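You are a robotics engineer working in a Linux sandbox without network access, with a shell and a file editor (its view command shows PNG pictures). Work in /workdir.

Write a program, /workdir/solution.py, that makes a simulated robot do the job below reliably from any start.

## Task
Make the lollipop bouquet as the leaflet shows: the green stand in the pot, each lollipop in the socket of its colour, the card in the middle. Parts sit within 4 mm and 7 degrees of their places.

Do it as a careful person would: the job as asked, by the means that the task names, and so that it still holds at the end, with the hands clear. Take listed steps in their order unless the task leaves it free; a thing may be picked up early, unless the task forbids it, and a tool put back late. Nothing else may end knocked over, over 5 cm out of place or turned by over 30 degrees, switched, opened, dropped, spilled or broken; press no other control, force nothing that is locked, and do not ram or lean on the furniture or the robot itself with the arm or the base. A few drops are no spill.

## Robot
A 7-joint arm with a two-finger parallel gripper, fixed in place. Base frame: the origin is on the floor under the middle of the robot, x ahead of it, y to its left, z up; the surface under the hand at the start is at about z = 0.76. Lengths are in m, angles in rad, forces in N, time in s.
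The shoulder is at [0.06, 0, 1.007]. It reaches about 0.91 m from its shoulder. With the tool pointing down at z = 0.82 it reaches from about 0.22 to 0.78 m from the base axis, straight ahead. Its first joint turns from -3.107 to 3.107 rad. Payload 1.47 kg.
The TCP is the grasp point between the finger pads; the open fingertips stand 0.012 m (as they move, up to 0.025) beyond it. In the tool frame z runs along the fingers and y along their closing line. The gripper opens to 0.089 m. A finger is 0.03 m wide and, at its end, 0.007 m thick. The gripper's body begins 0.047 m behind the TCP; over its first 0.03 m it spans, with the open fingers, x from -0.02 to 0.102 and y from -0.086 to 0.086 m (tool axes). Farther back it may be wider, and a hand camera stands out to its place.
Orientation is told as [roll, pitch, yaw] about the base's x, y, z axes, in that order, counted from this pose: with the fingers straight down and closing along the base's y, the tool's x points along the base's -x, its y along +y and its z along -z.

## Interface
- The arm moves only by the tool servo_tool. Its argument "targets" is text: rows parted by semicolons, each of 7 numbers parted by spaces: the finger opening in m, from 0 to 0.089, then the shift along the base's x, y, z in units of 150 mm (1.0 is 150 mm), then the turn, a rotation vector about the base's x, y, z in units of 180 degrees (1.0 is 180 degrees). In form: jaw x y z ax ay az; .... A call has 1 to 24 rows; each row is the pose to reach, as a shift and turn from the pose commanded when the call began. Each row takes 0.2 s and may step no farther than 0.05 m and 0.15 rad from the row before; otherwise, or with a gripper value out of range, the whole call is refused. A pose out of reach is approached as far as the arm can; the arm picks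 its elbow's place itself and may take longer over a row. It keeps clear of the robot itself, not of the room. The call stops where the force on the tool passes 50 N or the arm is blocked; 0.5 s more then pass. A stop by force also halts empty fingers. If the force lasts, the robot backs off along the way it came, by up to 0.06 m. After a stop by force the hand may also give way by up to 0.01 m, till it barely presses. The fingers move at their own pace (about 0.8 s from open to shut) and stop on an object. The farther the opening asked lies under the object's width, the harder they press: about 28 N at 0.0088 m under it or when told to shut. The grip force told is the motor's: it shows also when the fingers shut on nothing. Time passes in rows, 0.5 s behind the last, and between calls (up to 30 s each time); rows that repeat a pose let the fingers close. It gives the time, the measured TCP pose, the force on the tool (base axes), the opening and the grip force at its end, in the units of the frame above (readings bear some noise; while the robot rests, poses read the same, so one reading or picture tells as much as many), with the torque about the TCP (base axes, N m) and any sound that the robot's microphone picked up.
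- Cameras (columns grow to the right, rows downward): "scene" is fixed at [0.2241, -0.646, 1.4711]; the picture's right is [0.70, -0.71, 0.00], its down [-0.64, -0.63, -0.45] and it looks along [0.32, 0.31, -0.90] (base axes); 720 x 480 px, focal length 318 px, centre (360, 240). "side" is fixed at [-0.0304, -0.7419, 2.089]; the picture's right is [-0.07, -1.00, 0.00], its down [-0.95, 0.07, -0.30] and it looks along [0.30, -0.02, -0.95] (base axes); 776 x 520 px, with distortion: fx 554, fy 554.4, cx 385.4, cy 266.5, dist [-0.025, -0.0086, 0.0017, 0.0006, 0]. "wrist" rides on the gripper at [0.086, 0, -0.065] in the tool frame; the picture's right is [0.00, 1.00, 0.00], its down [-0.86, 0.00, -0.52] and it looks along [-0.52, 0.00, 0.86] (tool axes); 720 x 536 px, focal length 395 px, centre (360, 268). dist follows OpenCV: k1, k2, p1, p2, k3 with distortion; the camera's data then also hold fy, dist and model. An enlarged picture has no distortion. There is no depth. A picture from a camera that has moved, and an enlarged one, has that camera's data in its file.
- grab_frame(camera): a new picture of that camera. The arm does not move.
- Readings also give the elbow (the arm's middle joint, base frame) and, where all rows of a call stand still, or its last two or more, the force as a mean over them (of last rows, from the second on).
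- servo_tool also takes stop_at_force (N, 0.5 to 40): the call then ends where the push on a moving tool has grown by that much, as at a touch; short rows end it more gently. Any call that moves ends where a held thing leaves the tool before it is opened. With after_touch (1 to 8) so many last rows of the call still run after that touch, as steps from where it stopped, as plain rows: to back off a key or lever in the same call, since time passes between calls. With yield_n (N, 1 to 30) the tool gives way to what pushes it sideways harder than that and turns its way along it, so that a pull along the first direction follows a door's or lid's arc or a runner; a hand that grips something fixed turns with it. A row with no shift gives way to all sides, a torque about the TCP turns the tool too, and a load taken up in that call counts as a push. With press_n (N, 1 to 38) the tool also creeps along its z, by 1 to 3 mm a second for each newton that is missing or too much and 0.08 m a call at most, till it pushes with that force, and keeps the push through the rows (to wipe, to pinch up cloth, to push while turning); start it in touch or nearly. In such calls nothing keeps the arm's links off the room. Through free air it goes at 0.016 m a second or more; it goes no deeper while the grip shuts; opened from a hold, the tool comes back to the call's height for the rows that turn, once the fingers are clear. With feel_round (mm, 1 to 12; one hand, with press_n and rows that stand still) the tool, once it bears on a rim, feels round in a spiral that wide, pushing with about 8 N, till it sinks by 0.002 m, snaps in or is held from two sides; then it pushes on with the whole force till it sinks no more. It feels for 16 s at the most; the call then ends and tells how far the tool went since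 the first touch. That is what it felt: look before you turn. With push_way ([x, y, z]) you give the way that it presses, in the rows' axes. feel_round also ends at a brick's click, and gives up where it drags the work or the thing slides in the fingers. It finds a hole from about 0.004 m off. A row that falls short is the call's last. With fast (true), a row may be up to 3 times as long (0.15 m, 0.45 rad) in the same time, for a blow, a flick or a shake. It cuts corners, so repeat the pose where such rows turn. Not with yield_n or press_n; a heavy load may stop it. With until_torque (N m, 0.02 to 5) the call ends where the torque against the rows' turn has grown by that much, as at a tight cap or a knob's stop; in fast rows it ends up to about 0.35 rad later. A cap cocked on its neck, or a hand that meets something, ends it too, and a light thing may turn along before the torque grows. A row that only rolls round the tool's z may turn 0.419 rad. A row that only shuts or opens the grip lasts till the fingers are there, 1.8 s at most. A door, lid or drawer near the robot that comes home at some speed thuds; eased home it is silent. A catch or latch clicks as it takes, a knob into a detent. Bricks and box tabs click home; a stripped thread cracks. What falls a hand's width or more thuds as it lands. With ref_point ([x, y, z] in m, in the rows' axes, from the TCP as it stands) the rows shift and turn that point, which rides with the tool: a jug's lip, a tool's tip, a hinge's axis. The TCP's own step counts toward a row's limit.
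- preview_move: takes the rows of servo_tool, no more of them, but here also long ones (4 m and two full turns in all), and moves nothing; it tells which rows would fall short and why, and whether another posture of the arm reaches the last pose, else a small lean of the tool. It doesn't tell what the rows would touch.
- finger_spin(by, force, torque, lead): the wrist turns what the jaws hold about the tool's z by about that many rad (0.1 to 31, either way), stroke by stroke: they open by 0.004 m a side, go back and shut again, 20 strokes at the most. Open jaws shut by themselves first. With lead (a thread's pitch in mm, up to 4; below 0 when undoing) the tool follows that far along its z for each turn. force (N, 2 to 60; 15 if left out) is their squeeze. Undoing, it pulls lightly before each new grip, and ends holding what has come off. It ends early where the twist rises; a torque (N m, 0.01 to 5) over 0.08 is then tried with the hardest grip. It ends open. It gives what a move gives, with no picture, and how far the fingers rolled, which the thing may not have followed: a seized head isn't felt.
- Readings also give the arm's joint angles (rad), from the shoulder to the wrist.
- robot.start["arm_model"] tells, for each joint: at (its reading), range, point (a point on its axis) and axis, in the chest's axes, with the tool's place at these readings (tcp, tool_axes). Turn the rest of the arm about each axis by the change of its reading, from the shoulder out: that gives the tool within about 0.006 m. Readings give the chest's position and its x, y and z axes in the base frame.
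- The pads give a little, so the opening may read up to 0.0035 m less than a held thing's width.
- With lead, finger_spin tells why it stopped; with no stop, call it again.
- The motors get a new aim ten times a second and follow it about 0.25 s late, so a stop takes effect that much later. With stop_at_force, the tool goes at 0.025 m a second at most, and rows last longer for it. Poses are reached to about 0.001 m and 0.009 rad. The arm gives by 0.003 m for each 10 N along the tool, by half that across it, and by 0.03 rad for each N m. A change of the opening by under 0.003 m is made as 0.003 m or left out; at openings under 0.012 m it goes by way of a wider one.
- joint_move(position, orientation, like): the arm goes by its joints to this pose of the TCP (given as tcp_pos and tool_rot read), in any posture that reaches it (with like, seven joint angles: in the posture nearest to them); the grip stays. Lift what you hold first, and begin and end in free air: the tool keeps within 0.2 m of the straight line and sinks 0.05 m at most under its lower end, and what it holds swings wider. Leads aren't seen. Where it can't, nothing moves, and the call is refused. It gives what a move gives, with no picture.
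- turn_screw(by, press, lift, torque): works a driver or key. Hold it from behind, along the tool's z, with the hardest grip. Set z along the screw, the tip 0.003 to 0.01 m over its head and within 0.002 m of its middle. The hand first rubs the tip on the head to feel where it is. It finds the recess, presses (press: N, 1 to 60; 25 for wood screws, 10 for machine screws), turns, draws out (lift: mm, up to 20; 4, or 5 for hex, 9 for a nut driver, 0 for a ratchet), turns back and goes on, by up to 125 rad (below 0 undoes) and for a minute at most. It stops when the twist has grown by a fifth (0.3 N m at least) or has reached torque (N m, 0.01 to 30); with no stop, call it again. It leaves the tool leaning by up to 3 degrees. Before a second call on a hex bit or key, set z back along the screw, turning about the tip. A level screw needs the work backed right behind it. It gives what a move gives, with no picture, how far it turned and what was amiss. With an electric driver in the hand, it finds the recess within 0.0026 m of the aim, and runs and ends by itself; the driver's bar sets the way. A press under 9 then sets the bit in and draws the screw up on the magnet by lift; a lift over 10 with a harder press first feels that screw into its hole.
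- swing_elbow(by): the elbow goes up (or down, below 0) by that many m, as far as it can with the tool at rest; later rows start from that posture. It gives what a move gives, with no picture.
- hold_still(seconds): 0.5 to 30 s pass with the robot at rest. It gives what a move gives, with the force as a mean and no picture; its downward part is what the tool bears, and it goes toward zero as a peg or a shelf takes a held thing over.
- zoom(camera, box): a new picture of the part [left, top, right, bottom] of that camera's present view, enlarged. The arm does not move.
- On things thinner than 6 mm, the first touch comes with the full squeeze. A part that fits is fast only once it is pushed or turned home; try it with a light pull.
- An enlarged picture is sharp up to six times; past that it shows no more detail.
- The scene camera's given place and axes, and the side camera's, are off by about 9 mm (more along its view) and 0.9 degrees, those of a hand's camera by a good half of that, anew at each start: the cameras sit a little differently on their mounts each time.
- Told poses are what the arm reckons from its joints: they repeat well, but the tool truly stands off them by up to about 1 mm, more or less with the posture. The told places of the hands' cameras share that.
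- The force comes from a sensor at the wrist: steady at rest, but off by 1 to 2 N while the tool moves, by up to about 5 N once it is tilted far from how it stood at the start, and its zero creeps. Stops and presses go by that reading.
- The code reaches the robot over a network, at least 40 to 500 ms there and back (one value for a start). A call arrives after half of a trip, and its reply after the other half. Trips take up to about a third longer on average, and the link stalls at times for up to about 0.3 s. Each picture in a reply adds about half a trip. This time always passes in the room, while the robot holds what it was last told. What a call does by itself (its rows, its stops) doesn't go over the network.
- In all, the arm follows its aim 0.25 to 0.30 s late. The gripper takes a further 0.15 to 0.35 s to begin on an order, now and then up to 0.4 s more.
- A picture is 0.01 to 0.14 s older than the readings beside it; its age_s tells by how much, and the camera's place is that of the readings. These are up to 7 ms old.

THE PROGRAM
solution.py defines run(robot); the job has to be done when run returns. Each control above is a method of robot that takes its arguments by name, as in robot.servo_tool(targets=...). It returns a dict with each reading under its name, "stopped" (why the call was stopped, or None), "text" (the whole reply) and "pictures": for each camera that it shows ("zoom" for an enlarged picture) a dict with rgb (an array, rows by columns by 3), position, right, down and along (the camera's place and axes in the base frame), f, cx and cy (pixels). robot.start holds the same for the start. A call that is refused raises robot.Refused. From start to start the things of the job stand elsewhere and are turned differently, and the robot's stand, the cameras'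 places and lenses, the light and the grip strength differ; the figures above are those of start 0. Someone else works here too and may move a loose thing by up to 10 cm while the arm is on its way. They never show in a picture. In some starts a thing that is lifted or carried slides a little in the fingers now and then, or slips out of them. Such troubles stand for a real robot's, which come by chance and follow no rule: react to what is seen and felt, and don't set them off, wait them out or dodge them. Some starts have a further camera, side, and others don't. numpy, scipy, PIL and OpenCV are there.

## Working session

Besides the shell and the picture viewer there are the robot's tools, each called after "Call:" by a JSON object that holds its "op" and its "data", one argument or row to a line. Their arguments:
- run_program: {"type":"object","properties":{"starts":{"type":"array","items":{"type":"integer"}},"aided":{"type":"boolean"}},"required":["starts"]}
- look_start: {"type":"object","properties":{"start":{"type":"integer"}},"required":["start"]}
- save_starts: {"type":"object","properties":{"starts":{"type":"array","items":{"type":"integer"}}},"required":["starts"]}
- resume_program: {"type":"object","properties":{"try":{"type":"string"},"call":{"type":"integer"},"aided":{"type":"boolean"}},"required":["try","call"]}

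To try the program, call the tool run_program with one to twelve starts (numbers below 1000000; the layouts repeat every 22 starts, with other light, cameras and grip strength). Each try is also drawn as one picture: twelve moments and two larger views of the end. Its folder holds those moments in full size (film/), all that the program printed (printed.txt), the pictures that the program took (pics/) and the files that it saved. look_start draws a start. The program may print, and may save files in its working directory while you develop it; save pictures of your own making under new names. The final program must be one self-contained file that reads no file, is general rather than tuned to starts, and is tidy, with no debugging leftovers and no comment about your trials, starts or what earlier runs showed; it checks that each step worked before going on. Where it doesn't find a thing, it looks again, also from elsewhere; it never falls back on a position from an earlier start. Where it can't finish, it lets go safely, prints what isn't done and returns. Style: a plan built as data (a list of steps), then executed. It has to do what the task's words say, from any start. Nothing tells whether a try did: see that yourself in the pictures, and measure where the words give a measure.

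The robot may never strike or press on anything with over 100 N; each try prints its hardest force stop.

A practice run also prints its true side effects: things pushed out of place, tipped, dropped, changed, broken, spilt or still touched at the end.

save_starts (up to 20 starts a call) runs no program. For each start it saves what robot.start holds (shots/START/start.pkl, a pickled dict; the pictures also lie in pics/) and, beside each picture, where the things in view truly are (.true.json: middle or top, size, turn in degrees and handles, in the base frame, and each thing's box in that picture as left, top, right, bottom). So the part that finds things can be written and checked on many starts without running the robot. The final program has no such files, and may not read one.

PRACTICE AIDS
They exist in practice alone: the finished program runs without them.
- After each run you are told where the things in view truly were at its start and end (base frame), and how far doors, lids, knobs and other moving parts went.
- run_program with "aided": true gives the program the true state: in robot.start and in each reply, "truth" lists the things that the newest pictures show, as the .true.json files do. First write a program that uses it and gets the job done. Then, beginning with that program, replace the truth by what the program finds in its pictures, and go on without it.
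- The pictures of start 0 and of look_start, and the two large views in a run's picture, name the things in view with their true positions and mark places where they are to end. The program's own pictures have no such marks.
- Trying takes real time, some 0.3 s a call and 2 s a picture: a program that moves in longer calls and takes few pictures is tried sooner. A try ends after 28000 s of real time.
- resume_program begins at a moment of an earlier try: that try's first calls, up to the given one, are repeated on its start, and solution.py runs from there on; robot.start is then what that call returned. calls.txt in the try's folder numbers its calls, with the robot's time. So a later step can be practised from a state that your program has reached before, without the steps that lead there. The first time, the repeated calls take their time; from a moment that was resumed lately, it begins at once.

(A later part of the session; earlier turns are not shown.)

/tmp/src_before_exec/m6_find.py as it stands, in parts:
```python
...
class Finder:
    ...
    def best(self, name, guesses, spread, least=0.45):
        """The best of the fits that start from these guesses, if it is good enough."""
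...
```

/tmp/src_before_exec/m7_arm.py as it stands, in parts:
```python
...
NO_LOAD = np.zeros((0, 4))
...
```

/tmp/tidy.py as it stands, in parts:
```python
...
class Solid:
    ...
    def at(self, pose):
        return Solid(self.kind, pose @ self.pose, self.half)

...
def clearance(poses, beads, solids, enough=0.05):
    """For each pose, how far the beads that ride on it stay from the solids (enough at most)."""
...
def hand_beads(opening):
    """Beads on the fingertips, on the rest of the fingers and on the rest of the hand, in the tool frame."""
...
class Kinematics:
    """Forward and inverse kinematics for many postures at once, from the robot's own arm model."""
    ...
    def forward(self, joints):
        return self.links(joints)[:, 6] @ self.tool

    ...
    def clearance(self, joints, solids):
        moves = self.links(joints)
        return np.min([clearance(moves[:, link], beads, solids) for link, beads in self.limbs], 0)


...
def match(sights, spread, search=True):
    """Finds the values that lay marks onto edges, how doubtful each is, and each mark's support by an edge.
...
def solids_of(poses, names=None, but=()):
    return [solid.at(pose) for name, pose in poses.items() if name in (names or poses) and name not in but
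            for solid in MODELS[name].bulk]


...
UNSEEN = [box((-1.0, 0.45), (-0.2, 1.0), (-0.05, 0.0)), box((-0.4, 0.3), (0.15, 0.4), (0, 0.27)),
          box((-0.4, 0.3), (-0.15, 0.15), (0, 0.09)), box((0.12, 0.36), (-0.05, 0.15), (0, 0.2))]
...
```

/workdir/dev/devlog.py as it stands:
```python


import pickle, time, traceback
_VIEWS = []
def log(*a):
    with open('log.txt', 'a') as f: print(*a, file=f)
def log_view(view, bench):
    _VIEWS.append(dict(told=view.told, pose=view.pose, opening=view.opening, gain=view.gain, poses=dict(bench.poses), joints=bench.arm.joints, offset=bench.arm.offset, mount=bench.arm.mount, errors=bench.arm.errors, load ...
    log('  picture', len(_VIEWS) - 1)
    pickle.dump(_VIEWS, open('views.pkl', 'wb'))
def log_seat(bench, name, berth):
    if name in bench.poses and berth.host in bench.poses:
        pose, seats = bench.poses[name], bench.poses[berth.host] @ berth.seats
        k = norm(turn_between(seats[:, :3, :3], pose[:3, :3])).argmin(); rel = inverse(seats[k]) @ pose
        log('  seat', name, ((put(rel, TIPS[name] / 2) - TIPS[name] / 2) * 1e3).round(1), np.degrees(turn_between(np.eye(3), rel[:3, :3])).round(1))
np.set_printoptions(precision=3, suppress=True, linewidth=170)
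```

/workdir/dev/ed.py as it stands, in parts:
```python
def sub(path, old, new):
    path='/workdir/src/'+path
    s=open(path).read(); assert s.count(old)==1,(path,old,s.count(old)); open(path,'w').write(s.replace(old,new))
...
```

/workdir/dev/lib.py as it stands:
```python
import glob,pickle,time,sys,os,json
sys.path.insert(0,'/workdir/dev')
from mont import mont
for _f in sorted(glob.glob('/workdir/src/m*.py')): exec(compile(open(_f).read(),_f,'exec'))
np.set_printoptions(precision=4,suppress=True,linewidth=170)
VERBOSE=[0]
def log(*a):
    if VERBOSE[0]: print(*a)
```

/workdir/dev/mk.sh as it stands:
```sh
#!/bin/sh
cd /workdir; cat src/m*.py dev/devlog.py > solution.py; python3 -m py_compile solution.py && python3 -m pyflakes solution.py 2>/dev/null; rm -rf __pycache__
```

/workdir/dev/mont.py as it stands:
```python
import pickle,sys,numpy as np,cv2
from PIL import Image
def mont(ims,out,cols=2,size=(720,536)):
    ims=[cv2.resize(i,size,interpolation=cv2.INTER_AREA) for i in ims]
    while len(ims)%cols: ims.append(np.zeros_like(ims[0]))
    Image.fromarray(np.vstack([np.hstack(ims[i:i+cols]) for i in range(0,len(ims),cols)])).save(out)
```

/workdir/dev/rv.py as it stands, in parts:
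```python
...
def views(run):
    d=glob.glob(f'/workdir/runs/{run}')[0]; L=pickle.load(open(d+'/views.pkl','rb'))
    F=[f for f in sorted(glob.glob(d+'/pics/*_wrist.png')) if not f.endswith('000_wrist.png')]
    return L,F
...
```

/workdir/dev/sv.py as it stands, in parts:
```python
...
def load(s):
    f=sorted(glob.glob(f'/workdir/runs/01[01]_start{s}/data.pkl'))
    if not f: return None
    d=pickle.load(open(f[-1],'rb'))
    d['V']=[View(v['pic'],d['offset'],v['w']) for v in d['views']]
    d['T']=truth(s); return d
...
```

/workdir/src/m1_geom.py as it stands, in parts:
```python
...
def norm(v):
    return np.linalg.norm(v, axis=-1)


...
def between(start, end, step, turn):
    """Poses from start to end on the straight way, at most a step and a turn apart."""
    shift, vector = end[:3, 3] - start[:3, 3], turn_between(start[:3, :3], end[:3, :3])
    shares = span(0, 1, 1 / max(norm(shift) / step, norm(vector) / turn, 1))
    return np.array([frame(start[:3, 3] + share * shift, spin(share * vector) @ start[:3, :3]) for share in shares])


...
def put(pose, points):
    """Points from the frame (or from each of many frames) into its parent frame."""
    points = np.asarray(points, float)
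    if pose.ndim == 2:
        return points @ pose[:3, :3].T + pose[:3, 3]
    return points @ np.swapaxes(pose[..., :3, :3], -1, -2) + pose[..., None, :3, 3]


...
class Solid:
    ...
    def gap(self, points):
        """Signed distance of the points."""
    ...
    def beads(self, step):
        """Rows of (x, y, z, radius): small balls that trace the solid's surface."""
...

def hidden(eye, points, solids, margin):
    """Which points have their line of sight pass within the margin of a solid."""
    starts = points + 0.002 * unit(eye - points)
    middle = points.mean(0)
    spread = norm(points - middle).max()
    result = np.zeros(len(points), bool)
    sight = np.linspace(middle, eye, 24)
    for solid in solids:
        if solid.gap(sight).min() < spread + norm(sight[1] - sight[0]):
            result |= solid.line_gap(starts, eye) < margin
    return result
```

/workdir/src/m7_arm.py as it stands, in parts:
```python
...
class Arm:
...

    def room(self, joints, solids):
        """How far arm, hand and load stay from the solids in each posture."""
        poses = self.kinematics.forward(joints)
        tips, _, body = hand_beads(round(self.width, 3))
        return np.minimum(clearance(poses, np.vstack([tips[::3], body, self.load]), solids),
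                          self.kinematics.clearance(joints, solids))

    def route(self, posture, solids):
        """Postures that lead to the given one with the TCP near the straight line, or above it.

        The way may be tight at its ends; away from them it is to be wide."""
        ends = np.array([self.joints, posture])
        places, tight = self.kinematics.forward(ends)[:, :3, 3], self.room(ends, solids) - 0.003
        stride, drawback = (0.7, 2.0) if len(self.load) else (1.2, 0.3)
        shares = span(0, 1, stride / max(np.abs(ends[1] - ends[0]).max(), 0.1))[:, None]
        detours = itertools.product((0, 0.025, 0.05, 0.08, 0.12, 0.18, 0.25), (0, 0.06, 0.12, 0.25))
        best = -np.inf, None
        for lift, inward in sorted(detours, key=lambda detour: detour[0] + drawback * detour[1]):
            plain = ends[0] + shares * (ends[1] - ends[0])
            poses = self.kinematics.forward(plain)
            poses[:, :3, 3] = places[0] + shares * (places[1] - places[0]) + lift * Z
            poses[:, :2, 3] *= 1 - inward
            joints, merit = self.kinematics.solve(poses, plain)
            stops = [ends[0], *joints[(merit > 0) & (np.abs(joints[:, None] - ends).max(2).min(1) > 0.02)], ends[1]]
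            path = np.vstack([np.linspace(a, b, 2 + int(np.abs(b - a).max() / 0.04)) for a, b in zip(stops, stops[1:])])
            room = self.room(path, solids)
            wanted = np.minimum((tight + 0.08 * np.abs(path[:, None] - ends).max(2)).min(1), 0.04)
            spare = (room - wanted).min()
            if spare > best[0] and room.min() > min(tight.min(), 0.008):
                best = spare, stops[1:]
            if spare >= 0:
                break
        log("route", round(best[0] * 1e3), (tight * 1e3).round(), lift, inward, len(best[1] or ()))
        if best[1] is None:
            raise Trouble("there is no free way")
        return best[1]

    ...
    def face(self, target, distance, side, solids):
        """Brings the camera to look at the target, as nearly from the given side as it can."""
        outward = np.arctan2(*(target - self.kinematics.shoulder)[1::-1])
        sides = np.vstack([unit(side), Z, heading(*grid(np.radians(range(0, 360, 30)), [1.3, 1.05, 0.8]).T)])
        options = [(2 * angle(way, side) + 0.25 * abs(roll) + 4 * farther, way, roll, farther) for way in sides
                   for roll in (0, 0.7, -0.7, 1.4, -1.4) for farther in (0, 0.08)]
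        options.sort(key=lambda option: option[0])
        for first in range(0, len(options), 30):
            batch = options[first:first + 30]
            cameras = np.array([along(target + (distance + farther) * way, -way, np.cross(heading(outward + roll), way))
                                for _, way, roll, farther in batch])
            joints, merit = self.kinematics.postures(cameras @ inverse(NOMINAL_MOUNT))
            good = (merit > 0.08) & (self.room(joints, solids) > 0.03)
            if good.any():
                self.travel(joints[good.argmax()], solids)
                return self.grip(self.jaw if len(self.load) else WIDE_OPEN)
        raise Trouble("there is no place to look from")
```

```bash
cd /workdir && cat dev/rv.py | head -40; cat > dev/t26.py <<'E'
import sys,pickle,numpy as np
sys.path.insert(0,'/workdir')
exec(open('/workdir/runs/027_start97/solution.py').read())
V=pickle.load(open('/workdir/runs/027_start97/views.pkl','rb'))
import glob
print(glob.glob('/workdir/shots/*')[:40])
for k in (42,43,44,45):
    print(k,V[k]['joints'])
E
python3 dev/t26.py; sed -n 1,5p runs/027_start97/calls.txt; awk '$0 ~ /(28[0-9]|29[0-9]|30[0-3])\.[0-9]/' runs/027_start97/calls.txt | cut -c1-200 | head -40
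```

```text
import sys; sys.path.insert(0,'/workdir/dev')
from lib import *
from PIL import Image
KIN=Kinematics(pickle.load(open('/workdir/shots/0/start.pkl','rb')))
def views(run):
    d=glob.glob(f'/workdir/runs/{run}')[0]; L=pickle.load(open(d+'/views.pkl','rb'))
    F=[f for f in sorted(glob.glob(d+'/pics/*_wrist.png')) if not f.endswith('000_wrist.png')]
    return L,F
def view(run,k):
    L,F=views(run); e=L[k]; j=json.load(open(F[k][:-3]+'json')); j['rgb']=np.array(Image.open(F[k]).convert('RGB'))
    v=View(j,e['offset'],e['opening'],e['joints']); v.correct(KIN.drift(e['joints'],e.get('errors',0)),e['mount']); v.gain=e['gain']; v.poses=e['poses']; v.next=L[k+1]['poses'] if k+1<len(L) else e['poses']; return v
def draw(v,poses,names=None,im=None,col=(255,0,255)):
    im=v.rgb.copy() if im is None else im
    for n in names or poses:
        if n in ('table','gifts','board','leaflet') or n not in poses: continue
        m=MODELS[n].edges(local(poses[n],v.eye))
        for u in v.project(put(poses[n],m[:,:3])):
            if abs(u).max()<3000: cv2.circle(im,(int(u[0]*8),int(u[1]*8)),6,col,-1,cv2.LINE_AA,3)
    return im
if __name__=='__main__':
    run=sys.argv[1]; ks=[int(a) for a in sys.argv[2:] if a.lstrip('-').isdigit()]; ov='o' in sys.argv
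    ims=[]
    for k in ks:
        v=view(run,k); im=draw(v,v.poses) if ov else v.rgb.copy(); cv2.putText(im,str(k),(5,25),0,.9,(255,255,0),2); ims.append(im)
    n=len(ims); mont(ims,'/workdir/pics/a.png',1 if n==1 else 2 if n<5 else 3,(720,536) if n<5 else (480,357))
['/workdir/shots/3', '/workdir/shots/8', '/workdir/shots/5', '/workdir/shots/9', '/workdir/shots/2', '/workdir/shots/11', '/workdir/shots/6', '/workdir/shots/7', '/workdir/shots/0', '/workdir/shots/10', '/workdir/shots/4', '/workdir/shots/1']
42 [ 0.581 -0.016  0.202  2.278 -0.073  1.117  0.995]
43 [ 0.075  0.168 -0.038  2.157 -0.283  0.709 -0.478]
44 [ 0.086  0.188 -0.038  2.166 -0.297  0.693 -0.442]
45 [ 1.414 -0.539  0.258  2.501 -0.738  1.124  1.585]
1 3.5 s joint_move
2 5.6 s joint_move
3 7.6 s joint_move
4 7.7 s grab_frame
5 9.6 s joint_move
136 281.0 s joint_move
137 282.5 s joint_move
138 283.9 s joint_move
139 285.2 s joint_move
140 286.6 s joint_move
141 286.7 s grab_frame
142 290.4 s servo_tool
143 292.2 s servo_tool
144 293.7 s servo_tool
145 296.9 s servo_tool
146 297.0 s grab_frame
147 299.0 s joint_move
148 301.1 s joint_move
149 302.7 s servo_tool
150 302.8 s grab_frame
```

Call:
{"op": "save_starts", "data": {
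  "starts": [97]
}}

```text
shots/97: start.pkl, pics/000_scene.true.json, pics/000_wrist.true.json, pics/000_side.true.json
```

```bash
cd /workdir && cat dev/lib.py | head -30; grep -n "def solids_of" -A14 src/*.py; cat > dev/t26.py <<'E'
import sys; sys.path.insert(0,'/workdir/dev')
from rv import *
K=Kinematics(pickle.load(open('/workdir/shots/97/start.pkl','rb')))
L,F=views('027_start97')
for k in (42,43,44,45):
    P=L[k]['poses'] if k!=44 else L[45]['poses']; j=L[k]['joints']
    tips,_,body=hand_beads(0.036); pose=K.forward(j)
    print(k,{n:(round(clearance(pose,np.vstack([tips,body]),solids_of(P,[n]))[0]*1e3),round(K.clearance(j,solids_of(P,[n]))[0]*1e3)) for n in P})
P=L[45]['poses']
for n in P: print(n,P[n][:3,3])
E
python3 dev/t26.py
```

```text
import glob,pickle,time,sys,os,json
sys.path.insert(0,'/workdir/dev')
from mont import mont
for _f in sorted(glob.glob('/workdir/src/m*.py')): exec(compile(open(_f).read(),_f,'exec'))
np.set_printoptions(precision=4,suppress=True,linewidth=170)
VERBOSE=[0]
def log(*a):
    if VERBOSE[0]: print(*a)
src/m5b_models.py:102:def solids_of(poses, names=None, but=()):
src/m5b_models.py-103-    return [solid.at(pose) for name, pose in poses.items() if name in (names or poses) and name not in but
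src/m5b_models.py-104-            for solid in MODELS[name].bulk]
42 {'board': (50, 50), 'table': (50, 50), 'gifts': (50, 50), 'leaflet': (50, 50), 'holder': (50, 50), 'card holder': (50, 50), 'pot': (50, 50), 'stand': (50, 50), 'card': (50, 50), 'red': (50, 50), 'yellow': (50, 50), 'blue': (50, 50), 'orange': (50, 50), 'purple': (50, 50)}
43 {'board': (50, 50), 'table': (50, 50), 'gifts': (50, 50), 'leaflet': (50, 50), 'holder': (50, 50), 'card holder': (50, 50), 'pot': (50, 50), 'stand': (50, 50), 'card': (50, 50), 'red': (50, 50), 'yellow': (50, 50), 'blue': (50, 50), 'orange': (50, 50), 'purple': (50, 50)}
44 {'board': (50, 50), 'table': (50, 50), 'gifts': (50, 50), 'leaflet': (50, 50), 'holder': (50, 50), 'card holder': (50, 50), 'pot': (50, 50), 'stand': (50, 50), 'card': (50, 50), 'red': (50, 50), 'yellow': (46, 50), 'blue': (50, 50), 'orange': (50, 50), 'purple': (50, 50)}
45 {'board': (50, 50), 'table': (50, 50), 'gifts': (50, 50), 'leaflet': (50, 50), 'holder': (50, 50), 'card holder': (50, 50), 'pot': (50, 50), 'stand': (50, 50), 'card': (50, 50), 'red': (50, 50), 'yellow': (50, 50), 'blue': (50, 50), 'orange': (50, 50), 'purple': (50, 50)}
board [0.5301 0.1868 0.7691]
table [0.5297 0.1871 0.7691]
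gifts [0.5297 0.1871 0.7691]
leaflet [0.6865 0.2733 0.7691]
holder [0.3959 0.3216 0.7689]
card holder [0.7426 0.0597 0.7681]
pot [0.4998 0.1967 0.7673]
stand [0.5001 0.1973 0.8173]
card [0.7473 0.0608 0.9285]
red [0.4705 0.1529 0.935 ]
yellow [ 0.5858 -0.0161  0.7819]
blue [0.5532 0.2168 0.9324]
orange [0.3729 0.2076 0.7847]
purple [0.349  0.5461 0.7749]
```

```bash
cd /workdir && grep -H "^route" runs/02[3-7]*/log.txt | python3 -c "
import sys,re,collections
c=collections.Counter();n=0
for l in sys.stdin:
    m=re.match(r'runs/(\S+)/log.txt:route (\S+) \[\s*(\S+)\s+(\S+?)\s*\] (\S+) (\S+)',l)
    if not m: print('?',l);continue
    n+=1
    t=min(float(m[3]),float(m[4]))
    if t<8 or float(m[2])<-5: print(l.strip())
print(n)
"; grep -n "clearance(" src/*.py | cut -c1-170; cat dev/ed.py; cat dev/tplan.py | head -30
```

```text
runs/023_start45/log.txt:route 3 [-21.  47.] 0 0 2
runs/023_start46/log.txt:route 0 [-48.  47.] 0 0 2
runs/023_start46/log.txt:route -6 [31. 27.] 0.25 0.25 4
runs/023_start46/log.txt:route -6 [27. 31.] 0.25 0.25 3
runs/023_start48/log.txt:route 3 [-31.  47.] 0.025 0.12 4
runs/023_start48/log.txt:route -6 [24. 42.] 0.25 0.25 3
runs/023_start48/log.txt:route -8 [38. 36.] 0.25 0.25 5
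runs/023_start48/log.txt:route 3 [-11.  47.] 0 0 2
runs/023_start48/log.txt:route -26 [26. 28.] 0.25 0.25 4
runs/023_start50/log.txt:route 3 [35.  7.] 0.08 0.25 6
runs/023_start50/log.txt:route 1 [ 3. 47.] 0.18 0 3
runs/023_start51/log.txt:route 3 [ 7. 47.] 0 0 2
runs/023_start51/log.txt:route -1 [-13.  47.] 0.25 0.25 5
runs/023_start53/log.txt:route 3 [47.  5.] 0 0 1
runs/023_start53/log.txt:route 3 [-8. 47.] 0.025 0 3
runs/023_start53/log.txt:route 3 [-22.  47.] 0.025 0.12 4
runs/023_start55/log.txt:route 1 [-24.  47.] 0 0 2
runs/023_start55/log.txt:route -10 [37. 22.] 0.25 0.25 3
runs/023_start55/log.txt:route -10 [24. 37.] 0.25 0.25 3
runs/026_start52/log.txt:route 3 [42.  5.] 0.025 0.06 4
runs/026_start52/log.txt:route 1 [ 5. 47.] 0.18 0.06 4
runs/026_start52/log.txt:route 3 [-47.  47.] 0 0 2
runs/026_start73/log.txt:route 0 [-15.  47.] 0 0.12 5
runs/026_start75/log.txt:route 3 [47.  4.] 0 0 1
runs/026_start75/log.txt:route 3 [-8. 47.] 0.025 0 3
runs/026_start75/log.txt:route 1 [-0. 47.] 0 0.06 5
runs/026_start75/log.txt:route 3 [-20.  47.] 0.025 0.12 4
runs/026_start75/log.txt:route 0 [-22.  47.] 0.025 0.06 6
runs/026_start76/log.txt:route 3 [ 7. 47.] 0.025 0 4
runs/026_start76/log.txt:route 1 [ 7. 47.] 0 0 2
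runs/026_start76/log.txt:route 3 [ 7. 47.] 0 0 2
runs/026_start91/log.txt:route 1 [-28.  47.] 0 0 2
runs/027_start70/log.txt:route -6 [21. 42.] 0.25 0.25 3
runs/027_start70/log.txt:route -8 [39. 36.] 0.25 0.25 5
runs/027_start70/log.txt:route -9 [34. 47.] 0.25 0.25 1
runs/027_start72/log.txt:route 3 [34.  5.] 0.05 0.25 6
runs/027_start72/log.txt:route 1 [ 1. 47.] 0.18 0 3
runs/027_start74/log.txt:route 3 [42.  4.] 0.025 0.06 4
runs/027_start74/log.txt:route 1 [ 5. 47.] 0.18 0.06 4
runs/027_start74/log.txt:route 3 [-48.  47.] 0 0 2
runs/027_start77/log.txt:route 1 [-24.  47.] 0 0 2
runs/027_start77/log.txt:route -10 [38. 24.] 0.25 0.25 3
runs/027_start77/log.txt:route -11 [23. 39.] 0.25 0.25 3
runs/027_start95/log.txt:route -1 [-13.  47.] 0.25 0.25 5
runs/027_start97/log.txt:route 3 [47.  4.] 0 0 1
runs/027_start97/log.txt:route 3 [-10.  47.] 0.025 0 3
runs/027_start97/log.txt:route 3 [-56.  47.] 0 0 2
runs/027_start97/log.txt:route 3 [ 2. 47.] 0.025 0 5
runs/027_start97/log.txt:route 1 [-91.  47.] 0 0 2
runs/027_start97/log.txt:route -6 [-4. 47.] 0.25 0.25 5
runs/027_start97/log.txt:route -20 [ 9. 31.] 0.25 0.25 3
1309
src/m1_geom.py:172:def clearance(poses, beads, solids, enough=0.05):
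src/m3_kin.py:100:    def clearance(self, joints, solids):
src/m3_kin.py:102:        return np.min([clearance(moves[:, link], beads, solids) for link, beads in self.limbs], 0)
src/m6_find.py:215:            if merit > least and clearance(found.pose, beads, floor)[0] > -0.006:
src/m7_arm.py:70:        return np.minimum(clearance(poses, np.vstack([tips[::3], body, self.load]), solids),
src/m7_arm.py:71:                          self.kinematics.clearance(joints, solids))
src/m8_plan.py:143:            spare = clearance(shifted(tools, shift)[left], beads, solids, ample) - least
src/m8_plan.py:153:            room = self.kinematics.clearance(joints, self.floor + self.others)
src/m8_plan.py:162:                and clearance(drops @ self.poses[colour], beads, own).min() < -0.002]
src/m8_plan.py:208:            drag = [clearance(shifted(poses, share * lifts), beads, fixed, 0.0) for share in (0, 0.15, 0.4, 0.7, 1)]
src/m8_plan.py:247:            room = np.minimum(room, 150 * (clearance(shifted(goals, shift), self.beads, bystanders, 0.01) - 0.002))
src/m8_plan.py:314:        room = clearance(board @ spots, self.beads, self.others)
src/m9_bench.py:158:        gaps = {colour: clearance(self.poses[colour], beads, own)[0] for colour in COLOURS
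def sub(path, old, new):
    path='/workdir/src/'+path
    s=open(path).read(); assert s.count(old)==1,(path,old,s.count(old)); open(path,'w').write(s.replace(old,new))
def between(path, a, b, new):
    path='/workdir/src/'+path
    s=open(path).read(); assert s.count(a)==1,(a,s.count(a)); i=s.index(a); j=s.index(b,i) if b else len(s); open(path,'w').write(s[:i]+new+s[j:])
import sys; sys.path.insert(0,'/workdir/dev')
from lib import *
W=pickle.load(open('/workdir/dev/worlds.pkl','rb'))
def desc(g,pose):
    h=inverse(g.tool)@pose
    return f"h{g.hold.solid}/{g.hold.opening*1e3:.0f} phi{np.degrees(np.arctan2(h[0,2],h[2,2])):.0f} m{g.merit:.2f}"
def sim(s,P,kin,verbose=True):
    P=dict(P); P['gifts']=P['table']; out=[]; t0=time.time(); ok=True
    def do(name,berth,force=False):
        pl=Planner(kin,P,name)
        if pl.pinned_by() and not force: out.append(name+':pinned'); return False
        if berth is None: berth=pl.clearing()
        d=pl.choose(berth)
        if d is None: out.append(f'{name}>{berth.host}:none'); return False
        g=d.grasp
        out.append(f'{name}>{berth.host} {desc(g,P[name])} d{d.merit-g.merit:.2f}'); P[name]=P[berth.host]@d.seat; return True
    b=BERTHS['stand']; k=np.argmax((P['pot']@b.seats)[:,:3,1]@P['board'][:3,1]); b=b._replace(seats=b.seats[k:k+1])
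    if not do('stand',b):
        near=min(COLOURS,key=lambda c:clearance(P[c],beads_of(LOLLIPOP),solids_of(P,['stand','pot']))[0])
        ok&=do(near,None) and do('stand',b)
    todo=list(COLOURS)
    for rnd in range(4):
        for c in list(todo):
            if do(c,BERTHS[c],rnd>1) or (rnd and do(c,None,rnd>1) and do(c,BERTHS[c])): todo.remove(c)
    ok&=not todo
    ok&=do('card',BERTHS['card'])
    if verbose: print(s,ok,f'{time.time()-t0:.1f}s',' | '.join(out),flush=True)
    return ok,out
if __name__=='__main__':
  for s in [int(a) for a in sys.argv[1:]] or range(12):
```

```bash
cd /workdir && cp -r src src_bak_027 && cat > dev/e26.py <<'E'
from ed import *
between('m1_geom.py','def clearance(','def hidden(','''def gaps_to(poses, beads, solids, enough=0.05):
    """For each solid and each pose, how far the beads that ride on the pose stay from the solid (enough at most)."""
    poses = np.asarray(poses).reshape(-1, 4, 4)
    gaps = np.full((len(solids), len(poses)), enough)
    middle = beads[:, :3].mean(0)
    reach = (norm(beads[:, :3] - middle) + beads[:, 3]).max()
    middles, points = put(poses, middle[None])[:, 0], put(poses, beads[:, :3])
    for row, solid in zip(gaps, solids):
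        near = solid.gap(middles) - reach < enough
        if near.any():
            row[near] = (solid.gap(points[near]) - beads[:, 3]).min(1, initial=enough)
    return gaps


def clearance(poses, beads, solids, enough=0.05):
    """For each pose, the least of these gaps."""
    return gaps_to(poses, beads, solids, enough).min(0, initial=enough)


''')
sub('m3_kin.py','''    def clearance(self, joints, solids):
''','''    def gaps_to(self, joints, solids):
''')
sub('m3_kin.py','np.min([clearance(moves','np.min([gaps_to(moves')
sub('m8_plan.py','self.kinematics.clearance(joints, self.floor + self.others)','self.kinematics.gaps_to(joints, self.floor + self.others).min(0)')
between('m7_arm.py','    def room(','        stride, drawback','''    def gaps_to(self, joints, solids):
        """How far arm, hand and load stay from each solid in each posture."""
        poses = self.kinematics.forward(joints)
        tips, _, body = hand_beads(round(self.width, 3))
        return np.minimum(gaps_to(poses, np.vstack([tips[::3], body, self.load]), solids),
                          self.kinematics.gaps_to(joints, solids))

    def route(self, posture, solids):
        """Postures that lead to the given one with the TCP near the straight line, or above it.

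        The way keeps wide of each solid, unless it begins or ends near that solid."""
        ends = np.array([self.joints, posture])
        places, tight = self.kinematics.forward(ends)[:, :3, 3], self.gaps_to(ends, solids) - 0.003
''')
between('m7_arm.py','            room = self.room(path','                best = spare','''            gaps = self.gaps_to(path, solids)
            wanted = np.minimum((tight[:, None] + 0.08 * np.abs(path[:, None] - ends).max(2)).min(2), 0.04)
            spare = (gaps - wanted).min()
            if spare > best[0] and (gaps.min(1) > tight.min(1, initial=0.008)).all():
''')
sub('m7_arm.py','(tight * 1e3).round()','(tight.min(0) * 1e3).round()')
sub('m7_arm.py','(self.room(joints, solids) > 0.03)','(self.gaps_to(joints, solids) > 0.03).all(0)')
E
cd dev && python3 e26.py && cd .. && grep -n "\.room(" src/*.py; sed -n 60,105p src/m7_arm.py
```

```text
    def picture(self):
        view = View(self.robot.grab_frame(camera="wrist")["pictures"]["wrist"], self.offset, self.width, self.joints)
        view.correct(self.kinematics.drift(self.joints, self.errors), self.mount)
        self.pose = view.tool
        return view

    def gaps_to(self, joints, solids):
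        """How far arm, hand and load stay from each solid in each posture."""
        poses = self.kinematics.forward(joints)
        tips, _, body = hand_beads(round(self.width, 3))
        return np.minimum(gaps_to(poses, np.vstack([tips[::3], body, self.load]), solids),
                          self.kinematics.gaps_to(joints, solids))

    def route(self, posture, solids):
        """Postures that lead to the given one with the TCP near the straight line, or above it.

        The way keeps wide of each solid, unless it begins or ends near that solid."""
        ends = np.array([self.joints, posture])
        places, tight = self.kinematics.forward(ends)[:, :3, 3], self.gaps_to(ends, solids) - 0.003
        stride, drawback = (0.7, 2.0) if len(self.load) else (1.2, 0.3)
        shares = span(0, 1, stride / max(np.abs(ends[1] - ends[0]).max(), 0.1))[:, None]
        detours = itertools.product((0, 0.025, 0.05, 0.08, 0.12, 0.18, 0.25), (0, 0.06, 0.12, 0.25))
        best = -np.inf, None
        for lift, inward in sorted(detours, key=lambda detour: detour[0] + drawback * detour[1]):
            plain = ends[0] + shares * (ends[1] - ends[0])
            poses = self.kinematics.forward(plain)
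            poses[:, :3, 3] = places[0] + shares * (places[1] - places[0]) + lift * Z
            poses[:, :2, 3] *= 1 - inward
            joints, merit = self.kinematics.solve(poses, plain)
            stops = [ends[0], *joints[(merit > 0) & (np.abs(joints[:, None] - ends).max(2).min(1) > 0.02)], ends[1]]
            path = np.vstack([np.linspace(a, b, 2 + int(np.abs(b - a).max() / 0.04)) for a, b in zip(stops, stops[1:])])
            gaps = self.gaps_to(path, solids)
            wanted = np.minimum((tight[:, None] + 0.08 * np.abs(path[:, None] - ends).max(2)).min(2), 0.04)
            spare = (gaps - wanted).min()
            if spare > best[0] and (gaps.min(1) > tight.min(1, initial=0.008)).all():
                best = spare, stops[1:]
            if spare >= 0:
                break
        log("route", round(best[0] * 1e3), (tight.min(0) * 1e3).round(), lift, inward, len(best[1] or ()))
        if best[1] is None:
            raise Trouble("there is no free way")
        return best[1]

    def jump(self, pose, posture, halvings=2):
        """One move by the joints; where the robot refuses it, two shorter ones."""
        rpy = Rotation.from_matrix(pose[:3, :3] @ POINTING_DOWN).as_euler("xyz")
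```

```bash
cd /workdir && cat > dev/e27.py <<'E'
from ed import *
sub('m7_arm.py','''        The way keeps wide of each solid, unless it begins or ends near that solid."""
''','''        The way may be tight at its ends, and very tight only at a solid that is so near there; else it is wide."""
''')
sub('m7_arm.py','''        stride, drawback =''','''        tight = np.minimum(tight, np.maximum(tight.min(0), 0.018))
        stride, drawback =''')
E
cd dev && python3 e27.py && cd .. && cat > dev/t26.py <<'E'
import sys; sys.path.insert(0,'/workdir/dev')
from rv import *
K=Kinematics(pickle.load(open('/workdir/shots/97/start.pkl','rb')))
class A(Arm):
    def __init__(s): s.kinematics=K
def check(run,show=False):
    L,F=views(run); a=A(); worst=[]
    for k in range(7,len(L)-1):
        P=L[k+1]['poses']; j0,j1=L[k]['joints'],L[k+1]['joints']
        if 'board' not in P or len(L[k]['load']) or K.forward(j1)[0,2,3]<1.02 or K.forward(j0)[0,2,3]>1.0 or L[k+1]['opening']<0.08: continue
        a.joints,a.width,a.load=j0,L[k]['opening'],NO_LOAD
        real=solids_of(P); t=time.time()
        try: stops=[j0,*a.route(j1,real+[s.at(P['board']) for s in UNSEEN])]
        except Trouble as e: worst.append((k,'NONE')); continue
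        path=np.vstack([np.linspace(x,y,40) for x,y in zip(stops,stops[1:])])
        g=a.gaps_to(path,real).min(0)
        worst.append((k,round(g[0]*1e3),round(g.min()*1e3),len(stops)-1,round(time.time()-t,1)))
    print(run,worst,flush=True)
for d in sorted(glob.glob('/workdir/runs/02[367]*')): check(d.split('/')[-1])
E
python3 dev/t26.py
```

```text
023_start45 [(11, 44, 44, 2, 0.0)]
023_start46 [(40, 2, 2, 4, 0.4)]
023_start48 [(7, 20, 20, 4, 0.1), (59, 3, 3, 4, 0.4)]
023_start50 []
023_start51 []
023_start53 [(41, 44, 44, 4, 0.1)]
023_start54 []
023_start55 [(11, 41, 41, 2, 0.0)]
026_start49 []
026_start52 [(35, 32, 32, 2, 0.0)]
026_start66 []
026_start67 []
026_start73 []
026_start75 [(55, 46, 46, 4, 0.1), (64, -6, -6, 6, 0.4), (99, 44, 44, 2, 0.0)]
026_start76 []
026_start91 [(11, 50, 44, 2, 0.0)]
027_start68 []
027_start70 []
027_start72 []
027_start74 [(35, 32, 32, 2, 0.0)]
027_start77 [(11, 44, 44, 2, 0.0)]
027_start95 []
027_start97 [(44, 46, 46, 4, 0.1), (51, 45, 45, 5, 0.0), (81, 50, 50, 1, 0.0), (89, 50, 50, 1, 0.0)]
027_start98 []
```

```bash
cd /workdir && grep -H "^    \." runs/02[3-7]*/log.txt | grep -v "\]  *$" | grep -v "as much as was asked" | cut -c1-220; for d in runs/02[367]*; do echo $d $(grep -c "as much as was asked" $d/log.txt) $(grep -c Trouble $d/printed.txt); done | column -c 200; sed -n 1,215p src/m8_plan.py
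```

```text
runs/023_start46/log.txt:    . 237.9 [ 486.3 -536.4  833.3] 0.0 18.6 [0.2 0.2 0.2] stopped in row 8: the held thing left the tool; the commanded pose is now the measured one 
runs/023_start48/log.txt:    . 361.5 [ 536.  -494.   879.1] 0.018 0.0 [ 0.2  0.  -0.5] stopped in row 16: the held thing left the tool; the commanded pose is now the measured one 
runs/026_start75/log.txt:    . 473.5 [368.4 201.7 871.4] 0.0175 0.1 [0.4 0.6 1.7] stopped in row 14: the held thing left the tool; the commanded pose is now the measured one 


# ---------------------------------------------------------------- ways to hold the parts, and places for them

# A hold grips one of a part's solids, which has this width, with the fingers this far open before. It offers a grasp
# for each mix of its options, of which the first are the best. A tight hold takes any values between its options.
Hold = namedtuple("Hold", "solid axis opening width options cost tight", defaults=[0.0, False])

# The tool's azimuth, lean and slant about the hold's axis in degrees; a station on that axis, and its x and z in the
# tool frame; whether the tool comes in endwise (1) or from above (0); the bearing and length of a shove.
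Options = namedtuple("Options", "azimuth lean slant station x z endwise bearing length", defaults=[(0,)] * 9)
OPTION_COSTS = Options(0, 0.02, 0.012, 12, 15, 120, 0.2, 0, 0)
ALL_ROUND, ANY_TURN = range(0, 360, 12), (-30, 390)
HEAD_SLANTS = -48, -54, -42, -36, -30, -20, -10, 0, 10, 20


def plumb(pose):
    return along(pose[:3, 3], -Z, pose[:3, 2])


def stands_in_hole(pose):
    return pose[2, 2] < -0.9


def either_way(most, step):
    return sorted(span(-most, most, step), key=abs)


HEAD_HOLD = Hold(0, plumb, opening=0.046, width=0.030, options=Options(
    ALL_ROUND, lean=(0, 8, -8), slant=HEAD_SLANTS, x=(-0.007, 0, 0.007), z=(0.016, 0.019)))
NARROW_HEAD_HOLD = HEAD_HOLD._replace(opening=0.038, cost=0.5, options=Options(
    ALL_ROUND, lean=(0, 10, -10, 18, -18, 25, -25), slant=HEAD_SLANTS, x=(-0.007, -0.010, 0, 0.010),
    z=(0.016, 0.019, 0.0215)))
TIGHT_HEAD_HOLD = HEAD_HOLD._replace(opening=0.036, cost=2.0, tight=True, options=Options(
    ANY_TURN, lean=(0, -36, 36), slant=(0, -68, 68), x=(0, -0.012, 0.012), z=(0.016, 0.022), endwise=(0, 1)))
STICK_HOLD = Hold(1, np.array, opening=0.014, width=0.0045, cost=1.0, options=Options(
    ALL_ROUND, slant=(84, 90, 96, 78, 102, 66, 114, 54), station=span(0.047, 0.107, 0.010),
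    z=(0.017, 0.019, 0.021, 0.0225)))
TIGHT_STICK_HOLD = STICK_HOLD._replace(opening=0.010, cost=2.0, tight=True, options=Options(
    ANY_TURN, slant=(90, 30, 150), station=(0.038, 0.109), x=(0, -0.012, 0.012), z=(0.017, 0.023), endwise=(0, 1)))

POST_HOLD = Hold(1, lambda pose: pose @ POST, opening=0.036, width=0.018, options=Options(
    ALL_ROUND, slant=either_way(32, 8), station=(0.011, 0.007), z=[0.015]))
TIGHT_POST_HOLD = POST_HOLD._replace(cost=1.0, tight=True, options=Options(
    ANY_TURN, lean=(0, -10, 10), slant=(0, -85, 85), station=(0.011, 0.005, 0.014), x=(0, -0.008, 0.008),
    z=(0.015, 0.020), endwise=(0, 1)))

CARD_HOLD = Hold(1, np.array, opening=0.020, width=0.0058, options=Options(
    ALL_ROUND, slant=(35, 42, 28, 50, 58, 65), station=(0.066, 0.058, 0.050, 0.074), z=(0.016, 0.020), endwise=[1]))
TIGHT_CARD_HOLD = CARD_HOLD._replace(opening=0.014, cost=1.0, tight=True, options=Options(
    ANY_TURN, slant=(90, 30, 150), station=(0.080, 0.047, 0.148), x=(0, -0.0135, 0.0135), z=(0.017, 0.0235),
    endwise=(0, 1)))
DISC_HOLD = Hold(0, np.array, opening=0.030, width=0.004, options=Options(
    (0, 180), slant=either_way(60, 10), station=(-0.008, -0.016), z=[0.018], endwise=[1]))

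# A shove pushes a lollipop's head with the shut fingers.
SHOVE = Hold(0, plumb, opening=0.0, width=0.0, tight=True, options=Options(
    ANY_TURN, lean=(0, -45, 45), slant=(0, -68, 68), x=(0, -0.022, 0.022), z=(0.012, 0.032), endwise=(0, 1),
    bearing=ANY_TURN, length=(0.025, 0.08)))

# Two fingertips that are pushed against the card's face turn it until it lies flat against them.
DISC_PUSH = Hold(0, np.array, opening=0.030, width=0.030, options=Options(
    (90, 270), slant=(30, 40, 20, 50, 60), station=(-0.004, -0.012), x=[-0.0148], z=[0.023], endwise=[1]))

HOLDS = {"stand": [POST_HOLD, TIGHT_POST_HOLD], "card": [CARD_HOLD, TIGHT_CARD_HOLD],
         **dict.fromkeys(COLOURS, [HEAD_HOLD, NARROW_HEAD_HOLD, STICK_HOLD, TIGHT_HEAD_HOLD, TIGHT_STICK_HOLD])}
TIPS = {"stand": 0 * Z, "card": CARD_STICK * Z, **dict.fromkeys(COLOURS, STICK * Z)}

Offers = namedtuple("Offers", "tools hovers lifts costs merits")


def offers_of(hold, pose, rows):
    """The tool poses that rows of a hold's options give on a part at this pose, and the shifts to hover and to lift."""
    axes = Rotation.from_euler("ZXY", rows[:, :3] * [1, 1, -1], degrees=True).as_matrix()
    chosen = Options(*rows.T[..., None])
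    places = chosen.station * Z - chosen.x * axes[:, :, 0] - chosen.z * axes[:, :, 2]
    tools, endwise = hold.axis(pose) @ frame(places, axes), (chosen.endwise > 0.5) | stands_in_hole(pose)
    hovers = 0.08 * np.where(endwise, -tools[:, :3, 2], unit(Z - tools[:, 2:3, 1] * tools[:, :3, 1]))
    lifts = np.where(endwise, -0.08 * pose[:3, 2] if stands_in_hole(pose) else hovers, 0.08 * Z)
    costs = hold.cost + np.abs(rows - [option[0] for option in hold.options]) @ OPTION_COSTS
    return Offers(tools, hovers, lifts, costs, 10 * (-0.3 - tools[:, 2, 2]))


# A berth is where a part goes: its seats there, all as good, and the way in, both in the frame of the host.
# The last stretch of the way, the depth, lies in a hole.
Berth = namedtuple("Berth", "host seats way depth")


def berth_in_hole(host, mouth, depth, length, rolls):
    seats = [mouth @ upright((depth - length) * Z, roll) for roll in np.radians(rolls)]
    return Berth(host, np.array(seats), mouth[:3, 2], depth)


BERTHS = {
    "stand": Berth("pot", np.array([upright(POT_FLOOR * Z, k * np.pi / 2) for k in range(4)]), -Z, POT_RIM - POT_FLOOR),
    "card": berth_in_hole("stand", POST, POST_DEPTH, CARD_STICK, [0]),
    **{colour: berth_in_hole("stand", SOCKETS[colour], SOCKET_DEPTH, STICK, ALL_ROUND) for colour in COLOURS}}

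# The lollipops leave the hand no room to follow the card all the way down the post.
CARD_ENTRIES = [berth_in_hole("stand", POST, 0.030, CARD_STICK, rolls) for rolls in (range(-42, 43, 6), ALL_ROUND)]


def card_rest():
    """The berth where a card can wait: flat on the lollipop holder, with its stick out over an edge."""
    seats = [along(mark[:3] - 0.042 * way, way, side * np.cross(Z, way))
             for mark in oblong(*HOLDER.half[:2], 0.0335, 0.034) for side in (1, -1)
             for way in (spin(turn * Z) @ np.cross(mark[3:], Z) for turn in (0, 0.45, -0.45, 0.9, -0.9))]
    return Berth("holder", np.array([seat for seat in seats if HOLDER.gap(seat[:3, 3] - 0.018 * Z) < -0.014]), -Z, 0.0)


# ---------------------------------------------------------------- choosing grasps and seats

Grasp = namedtuple("Grasp", "hold tool hover lift posture room merit")
Delivery = namedtuple("Delivery", "grasp seat posture merit")


def hover_over(tools, way, depth):
    """The shift from a seat to where the hand camera has both part and host in sight."""
    return -(depth + 0.035) * way - 0.035 * tools[..., :3, 2]


class Planner:
    """Rates the ways to take a part and to bring it to a berth, with all other things where they are."""

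    def __init__(self, kinematics, poses, name, tried=()):
        self.kinematics, self.poses, self.name, self.tried = kinematics, poses, name, tried
        self.pose = poses[name]
        self.floor = solids_of(poses, FLOOR)
        self.others = solids_of(poses, but=(name, *FLOOR))
        self.beads = beads_of(MODELS[name].bulk, 0.004)

    def elbow_room(self, tools, shifts, opening, own=(), worst=0.0):
        """How freely the hand passes from the tool poses by these shifts: 1 at best, below 0 not at all.

        Where it is worse than the worst, it is not told how much."""
        tips, blades, body = hand_beads(opening)
        tests = [(tips, self.floor, 0.0005, 0.002), (tips, own, 0.001, 0.003), (tips, self.others, 0.0012, 0.010),
                 (blades, own, 0.001, 0.003), (blades, self.others, 0.0012, 0.010),
                 (body, own, 0.003, 0.006), (body, self.others, 0.004, 0.022), (body, self.floor, 0.005, 0.012)]
        merit = np.ones(len(tools))
        for shift, (beads, solids, least, ample) in itertools.product(shifts, tests):
            left = merit > worst
            spare = clearance(shifted(tools, shift)[left], beads, solids, ample) - least
            merit[left] = np.minimum(merit[left], spare / np.where(spare > 0, ample - least, 0.01))
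        return merit

    def reach(self, tools, shifts):
        """The postures at the first shift, and how easily the arm goes on from there by the others."""
        postures, merit = self.kinematics.postures(shifted(tools, shifts[0]))
        joints = postures
        for shift in shifts:
            joints, ease = self.kinematics.solve(shifted(tools, shift), joints)
            room = self.kinematics.gaps_to(joints, self.floor + self.others).min(0)
            merit = np.min([merit, ease, 8 * (room - 0.012)], 0)
        return postures, np.minimum(merit / 0.25 - 0.1, 1)

    def pinned_by(self):
        """The lollipops that lie on the part."""
        drops = [frame(-depth * Z) for depth in span(0.003, 0.08, 0.002)]
        own, beads = solids_of(self.poses, [self.name]), beads_of(LOLLIPOP, 0.002)
        return [colour for colour in COLOURS if colour != self.name and colour in self.poses
                and clearance(drops @ self.poses[colour], beads, own).min() < -0.002]

    def tip_shows(self, held):
        """For each pose of the part in the hand, whether the hand camera sees its tip from above."""
        tips = local(NOMINAL_MOUNT, put(held, [TIPS[self.name]])[:, 0])
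        right, down = (tips[:, :2] / np.maximum(tips[:, 2:], 1e-3)).T
        return (np.abs(right) < 0.5) & (down > -0.62) & (down < 0.05) & (np.abs(held[:, 2, 2]) > 0.4)

    def shoves(self, offers, rows):
        """The offers set back beside the head, with the push as their lift, rated by how it hits and where it ends."""
        chosen = Options(*rows.T)
        head, ways, lengths = self.pose[:3, 3], heading(np.radians(chosen.bearing)), chosen.length[:, None]
        fingers = put(offers.tools, np.vstack(hand_beads(0.0)[:2])[:, :3]) - head
        ahead = (fingers * ways[:, None]).sum(-1)
        aside = norm(fingers - ahead[..., None] * ways[:, None])
        touch = np.where(aside < HEAD, ahead + np.sqrt(np.abs(HEAD ** 2 - aside ** 2)), -aside)
        weights = np.exp((touch - touch.max(1, keepdims=True)) / 0.001)
        normals = -unit(((fingers - touch[..., None] * ways[:, None]) * weights[..., None]).sum(1))
        ends = head + lengths * unit((ways + normals) * [1, 1, 0])
        gain = np.subtract(*(np.min([solid.gap(place) for solid in self.others], 0) for place in (ends, head)))
        start, end = (local(self.poses["table"], place)[..., 1] for place in (head, ends))
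        merits = [offers.merits, 8 * ((normals * ways).sum(1) - 0.8), 100 * (HEAD - 0.004 - aside.min(1)),
                  (gain - 0.006) / 0.03, (end + 0.13) / 0.03, (max(start, 0.13) - end) / 0.015]
        return offers._replace(tools=shifted(offers.tools, -(touch.max(1)[:, None] + 0.006) * ways),
                               lifts=(lengths + 0.006) * ways, merits=np.min(merits, 0))

    def offers(self, hold, rows, lifted, aimed):
        """The offers for these rows of options; those that were tried before cost more."""
        offers = offers_of(hold, self.pose, rows)
        tools, hovers, lifts, costs, merits = self.shoves(offers, rows) if hold is SHOVE else offers
        if aimed:
            merits = np.where(self.tip_shows(inverse(tools) @ self.pose), merits, -9)
        for tool in self.tried:
            near = norm(tools[:, :3, 3] - tool[:3, 3]) < 0.01
            costs = costs + 2 * (near & (norm(turn_between(tools[:, :3, :3], tool[:3, :3])) < 0.3))
        return Offers(tools, hovers, lifts * lifted, costs, merits)

    def rate(self, hold, offers, worst=0.0):
        """For each offer the room that hand and part have, the ease that the arm has, and its posture at the hover."""
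        own, fixed = solids_of(self.poses, [self.name]), solids_of(self.poses, but=(self.name, *COLOURS))
        room = np.minimum(offers.merits, self.elbow_room(
            offers.tools, [share * offers.hovers for share in (0, 0.2, 0.45, 0.7, 1)], hold.opening, own, worst))
        ease, postures, left = np.full(len(room), -9.0), np.zeros((len(room), 7)), room > worst
        if left.any():
            tools, hovers, lifts = (part[left] for part in offers[:3])
            beads, poses = self.beads[:1] if hold is SHOVE else self.beads, np.broadcast_to(self.pose, tools.shape)
            drag = [clearance(shifted(poses, share * lifts), beads, fixed, 0.0) for share in (0, 0.15, 0.4, 0.7, 1)]
            ungripped = own[:hold.solid] + own[hold.solid + 1:]
            room[left] = np.min([room[left], 1 + 400 * (np.min(drag, 0) - drag[0]),
                                 self.elbow_room(tools, [0], hold.width, ungripped, worst),
                                 self.elbow_room(tools, [lifts / 3, lifts / 1.5, lifts], hold.width, (), worst)], 0)
            postures[left], ease[left] = self.reach(tools, [hovers, 0, lifts])
        return room, ease, postures
bash: column: command not found
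```

```bash
cd /workdir && sh dev/mk.sh && python3 dev/final.py /tmp/tidy.py
```

```text
unused run
unused local insert_card _tries
unused local turn_card _tries
undefined set() 2010 lines
```

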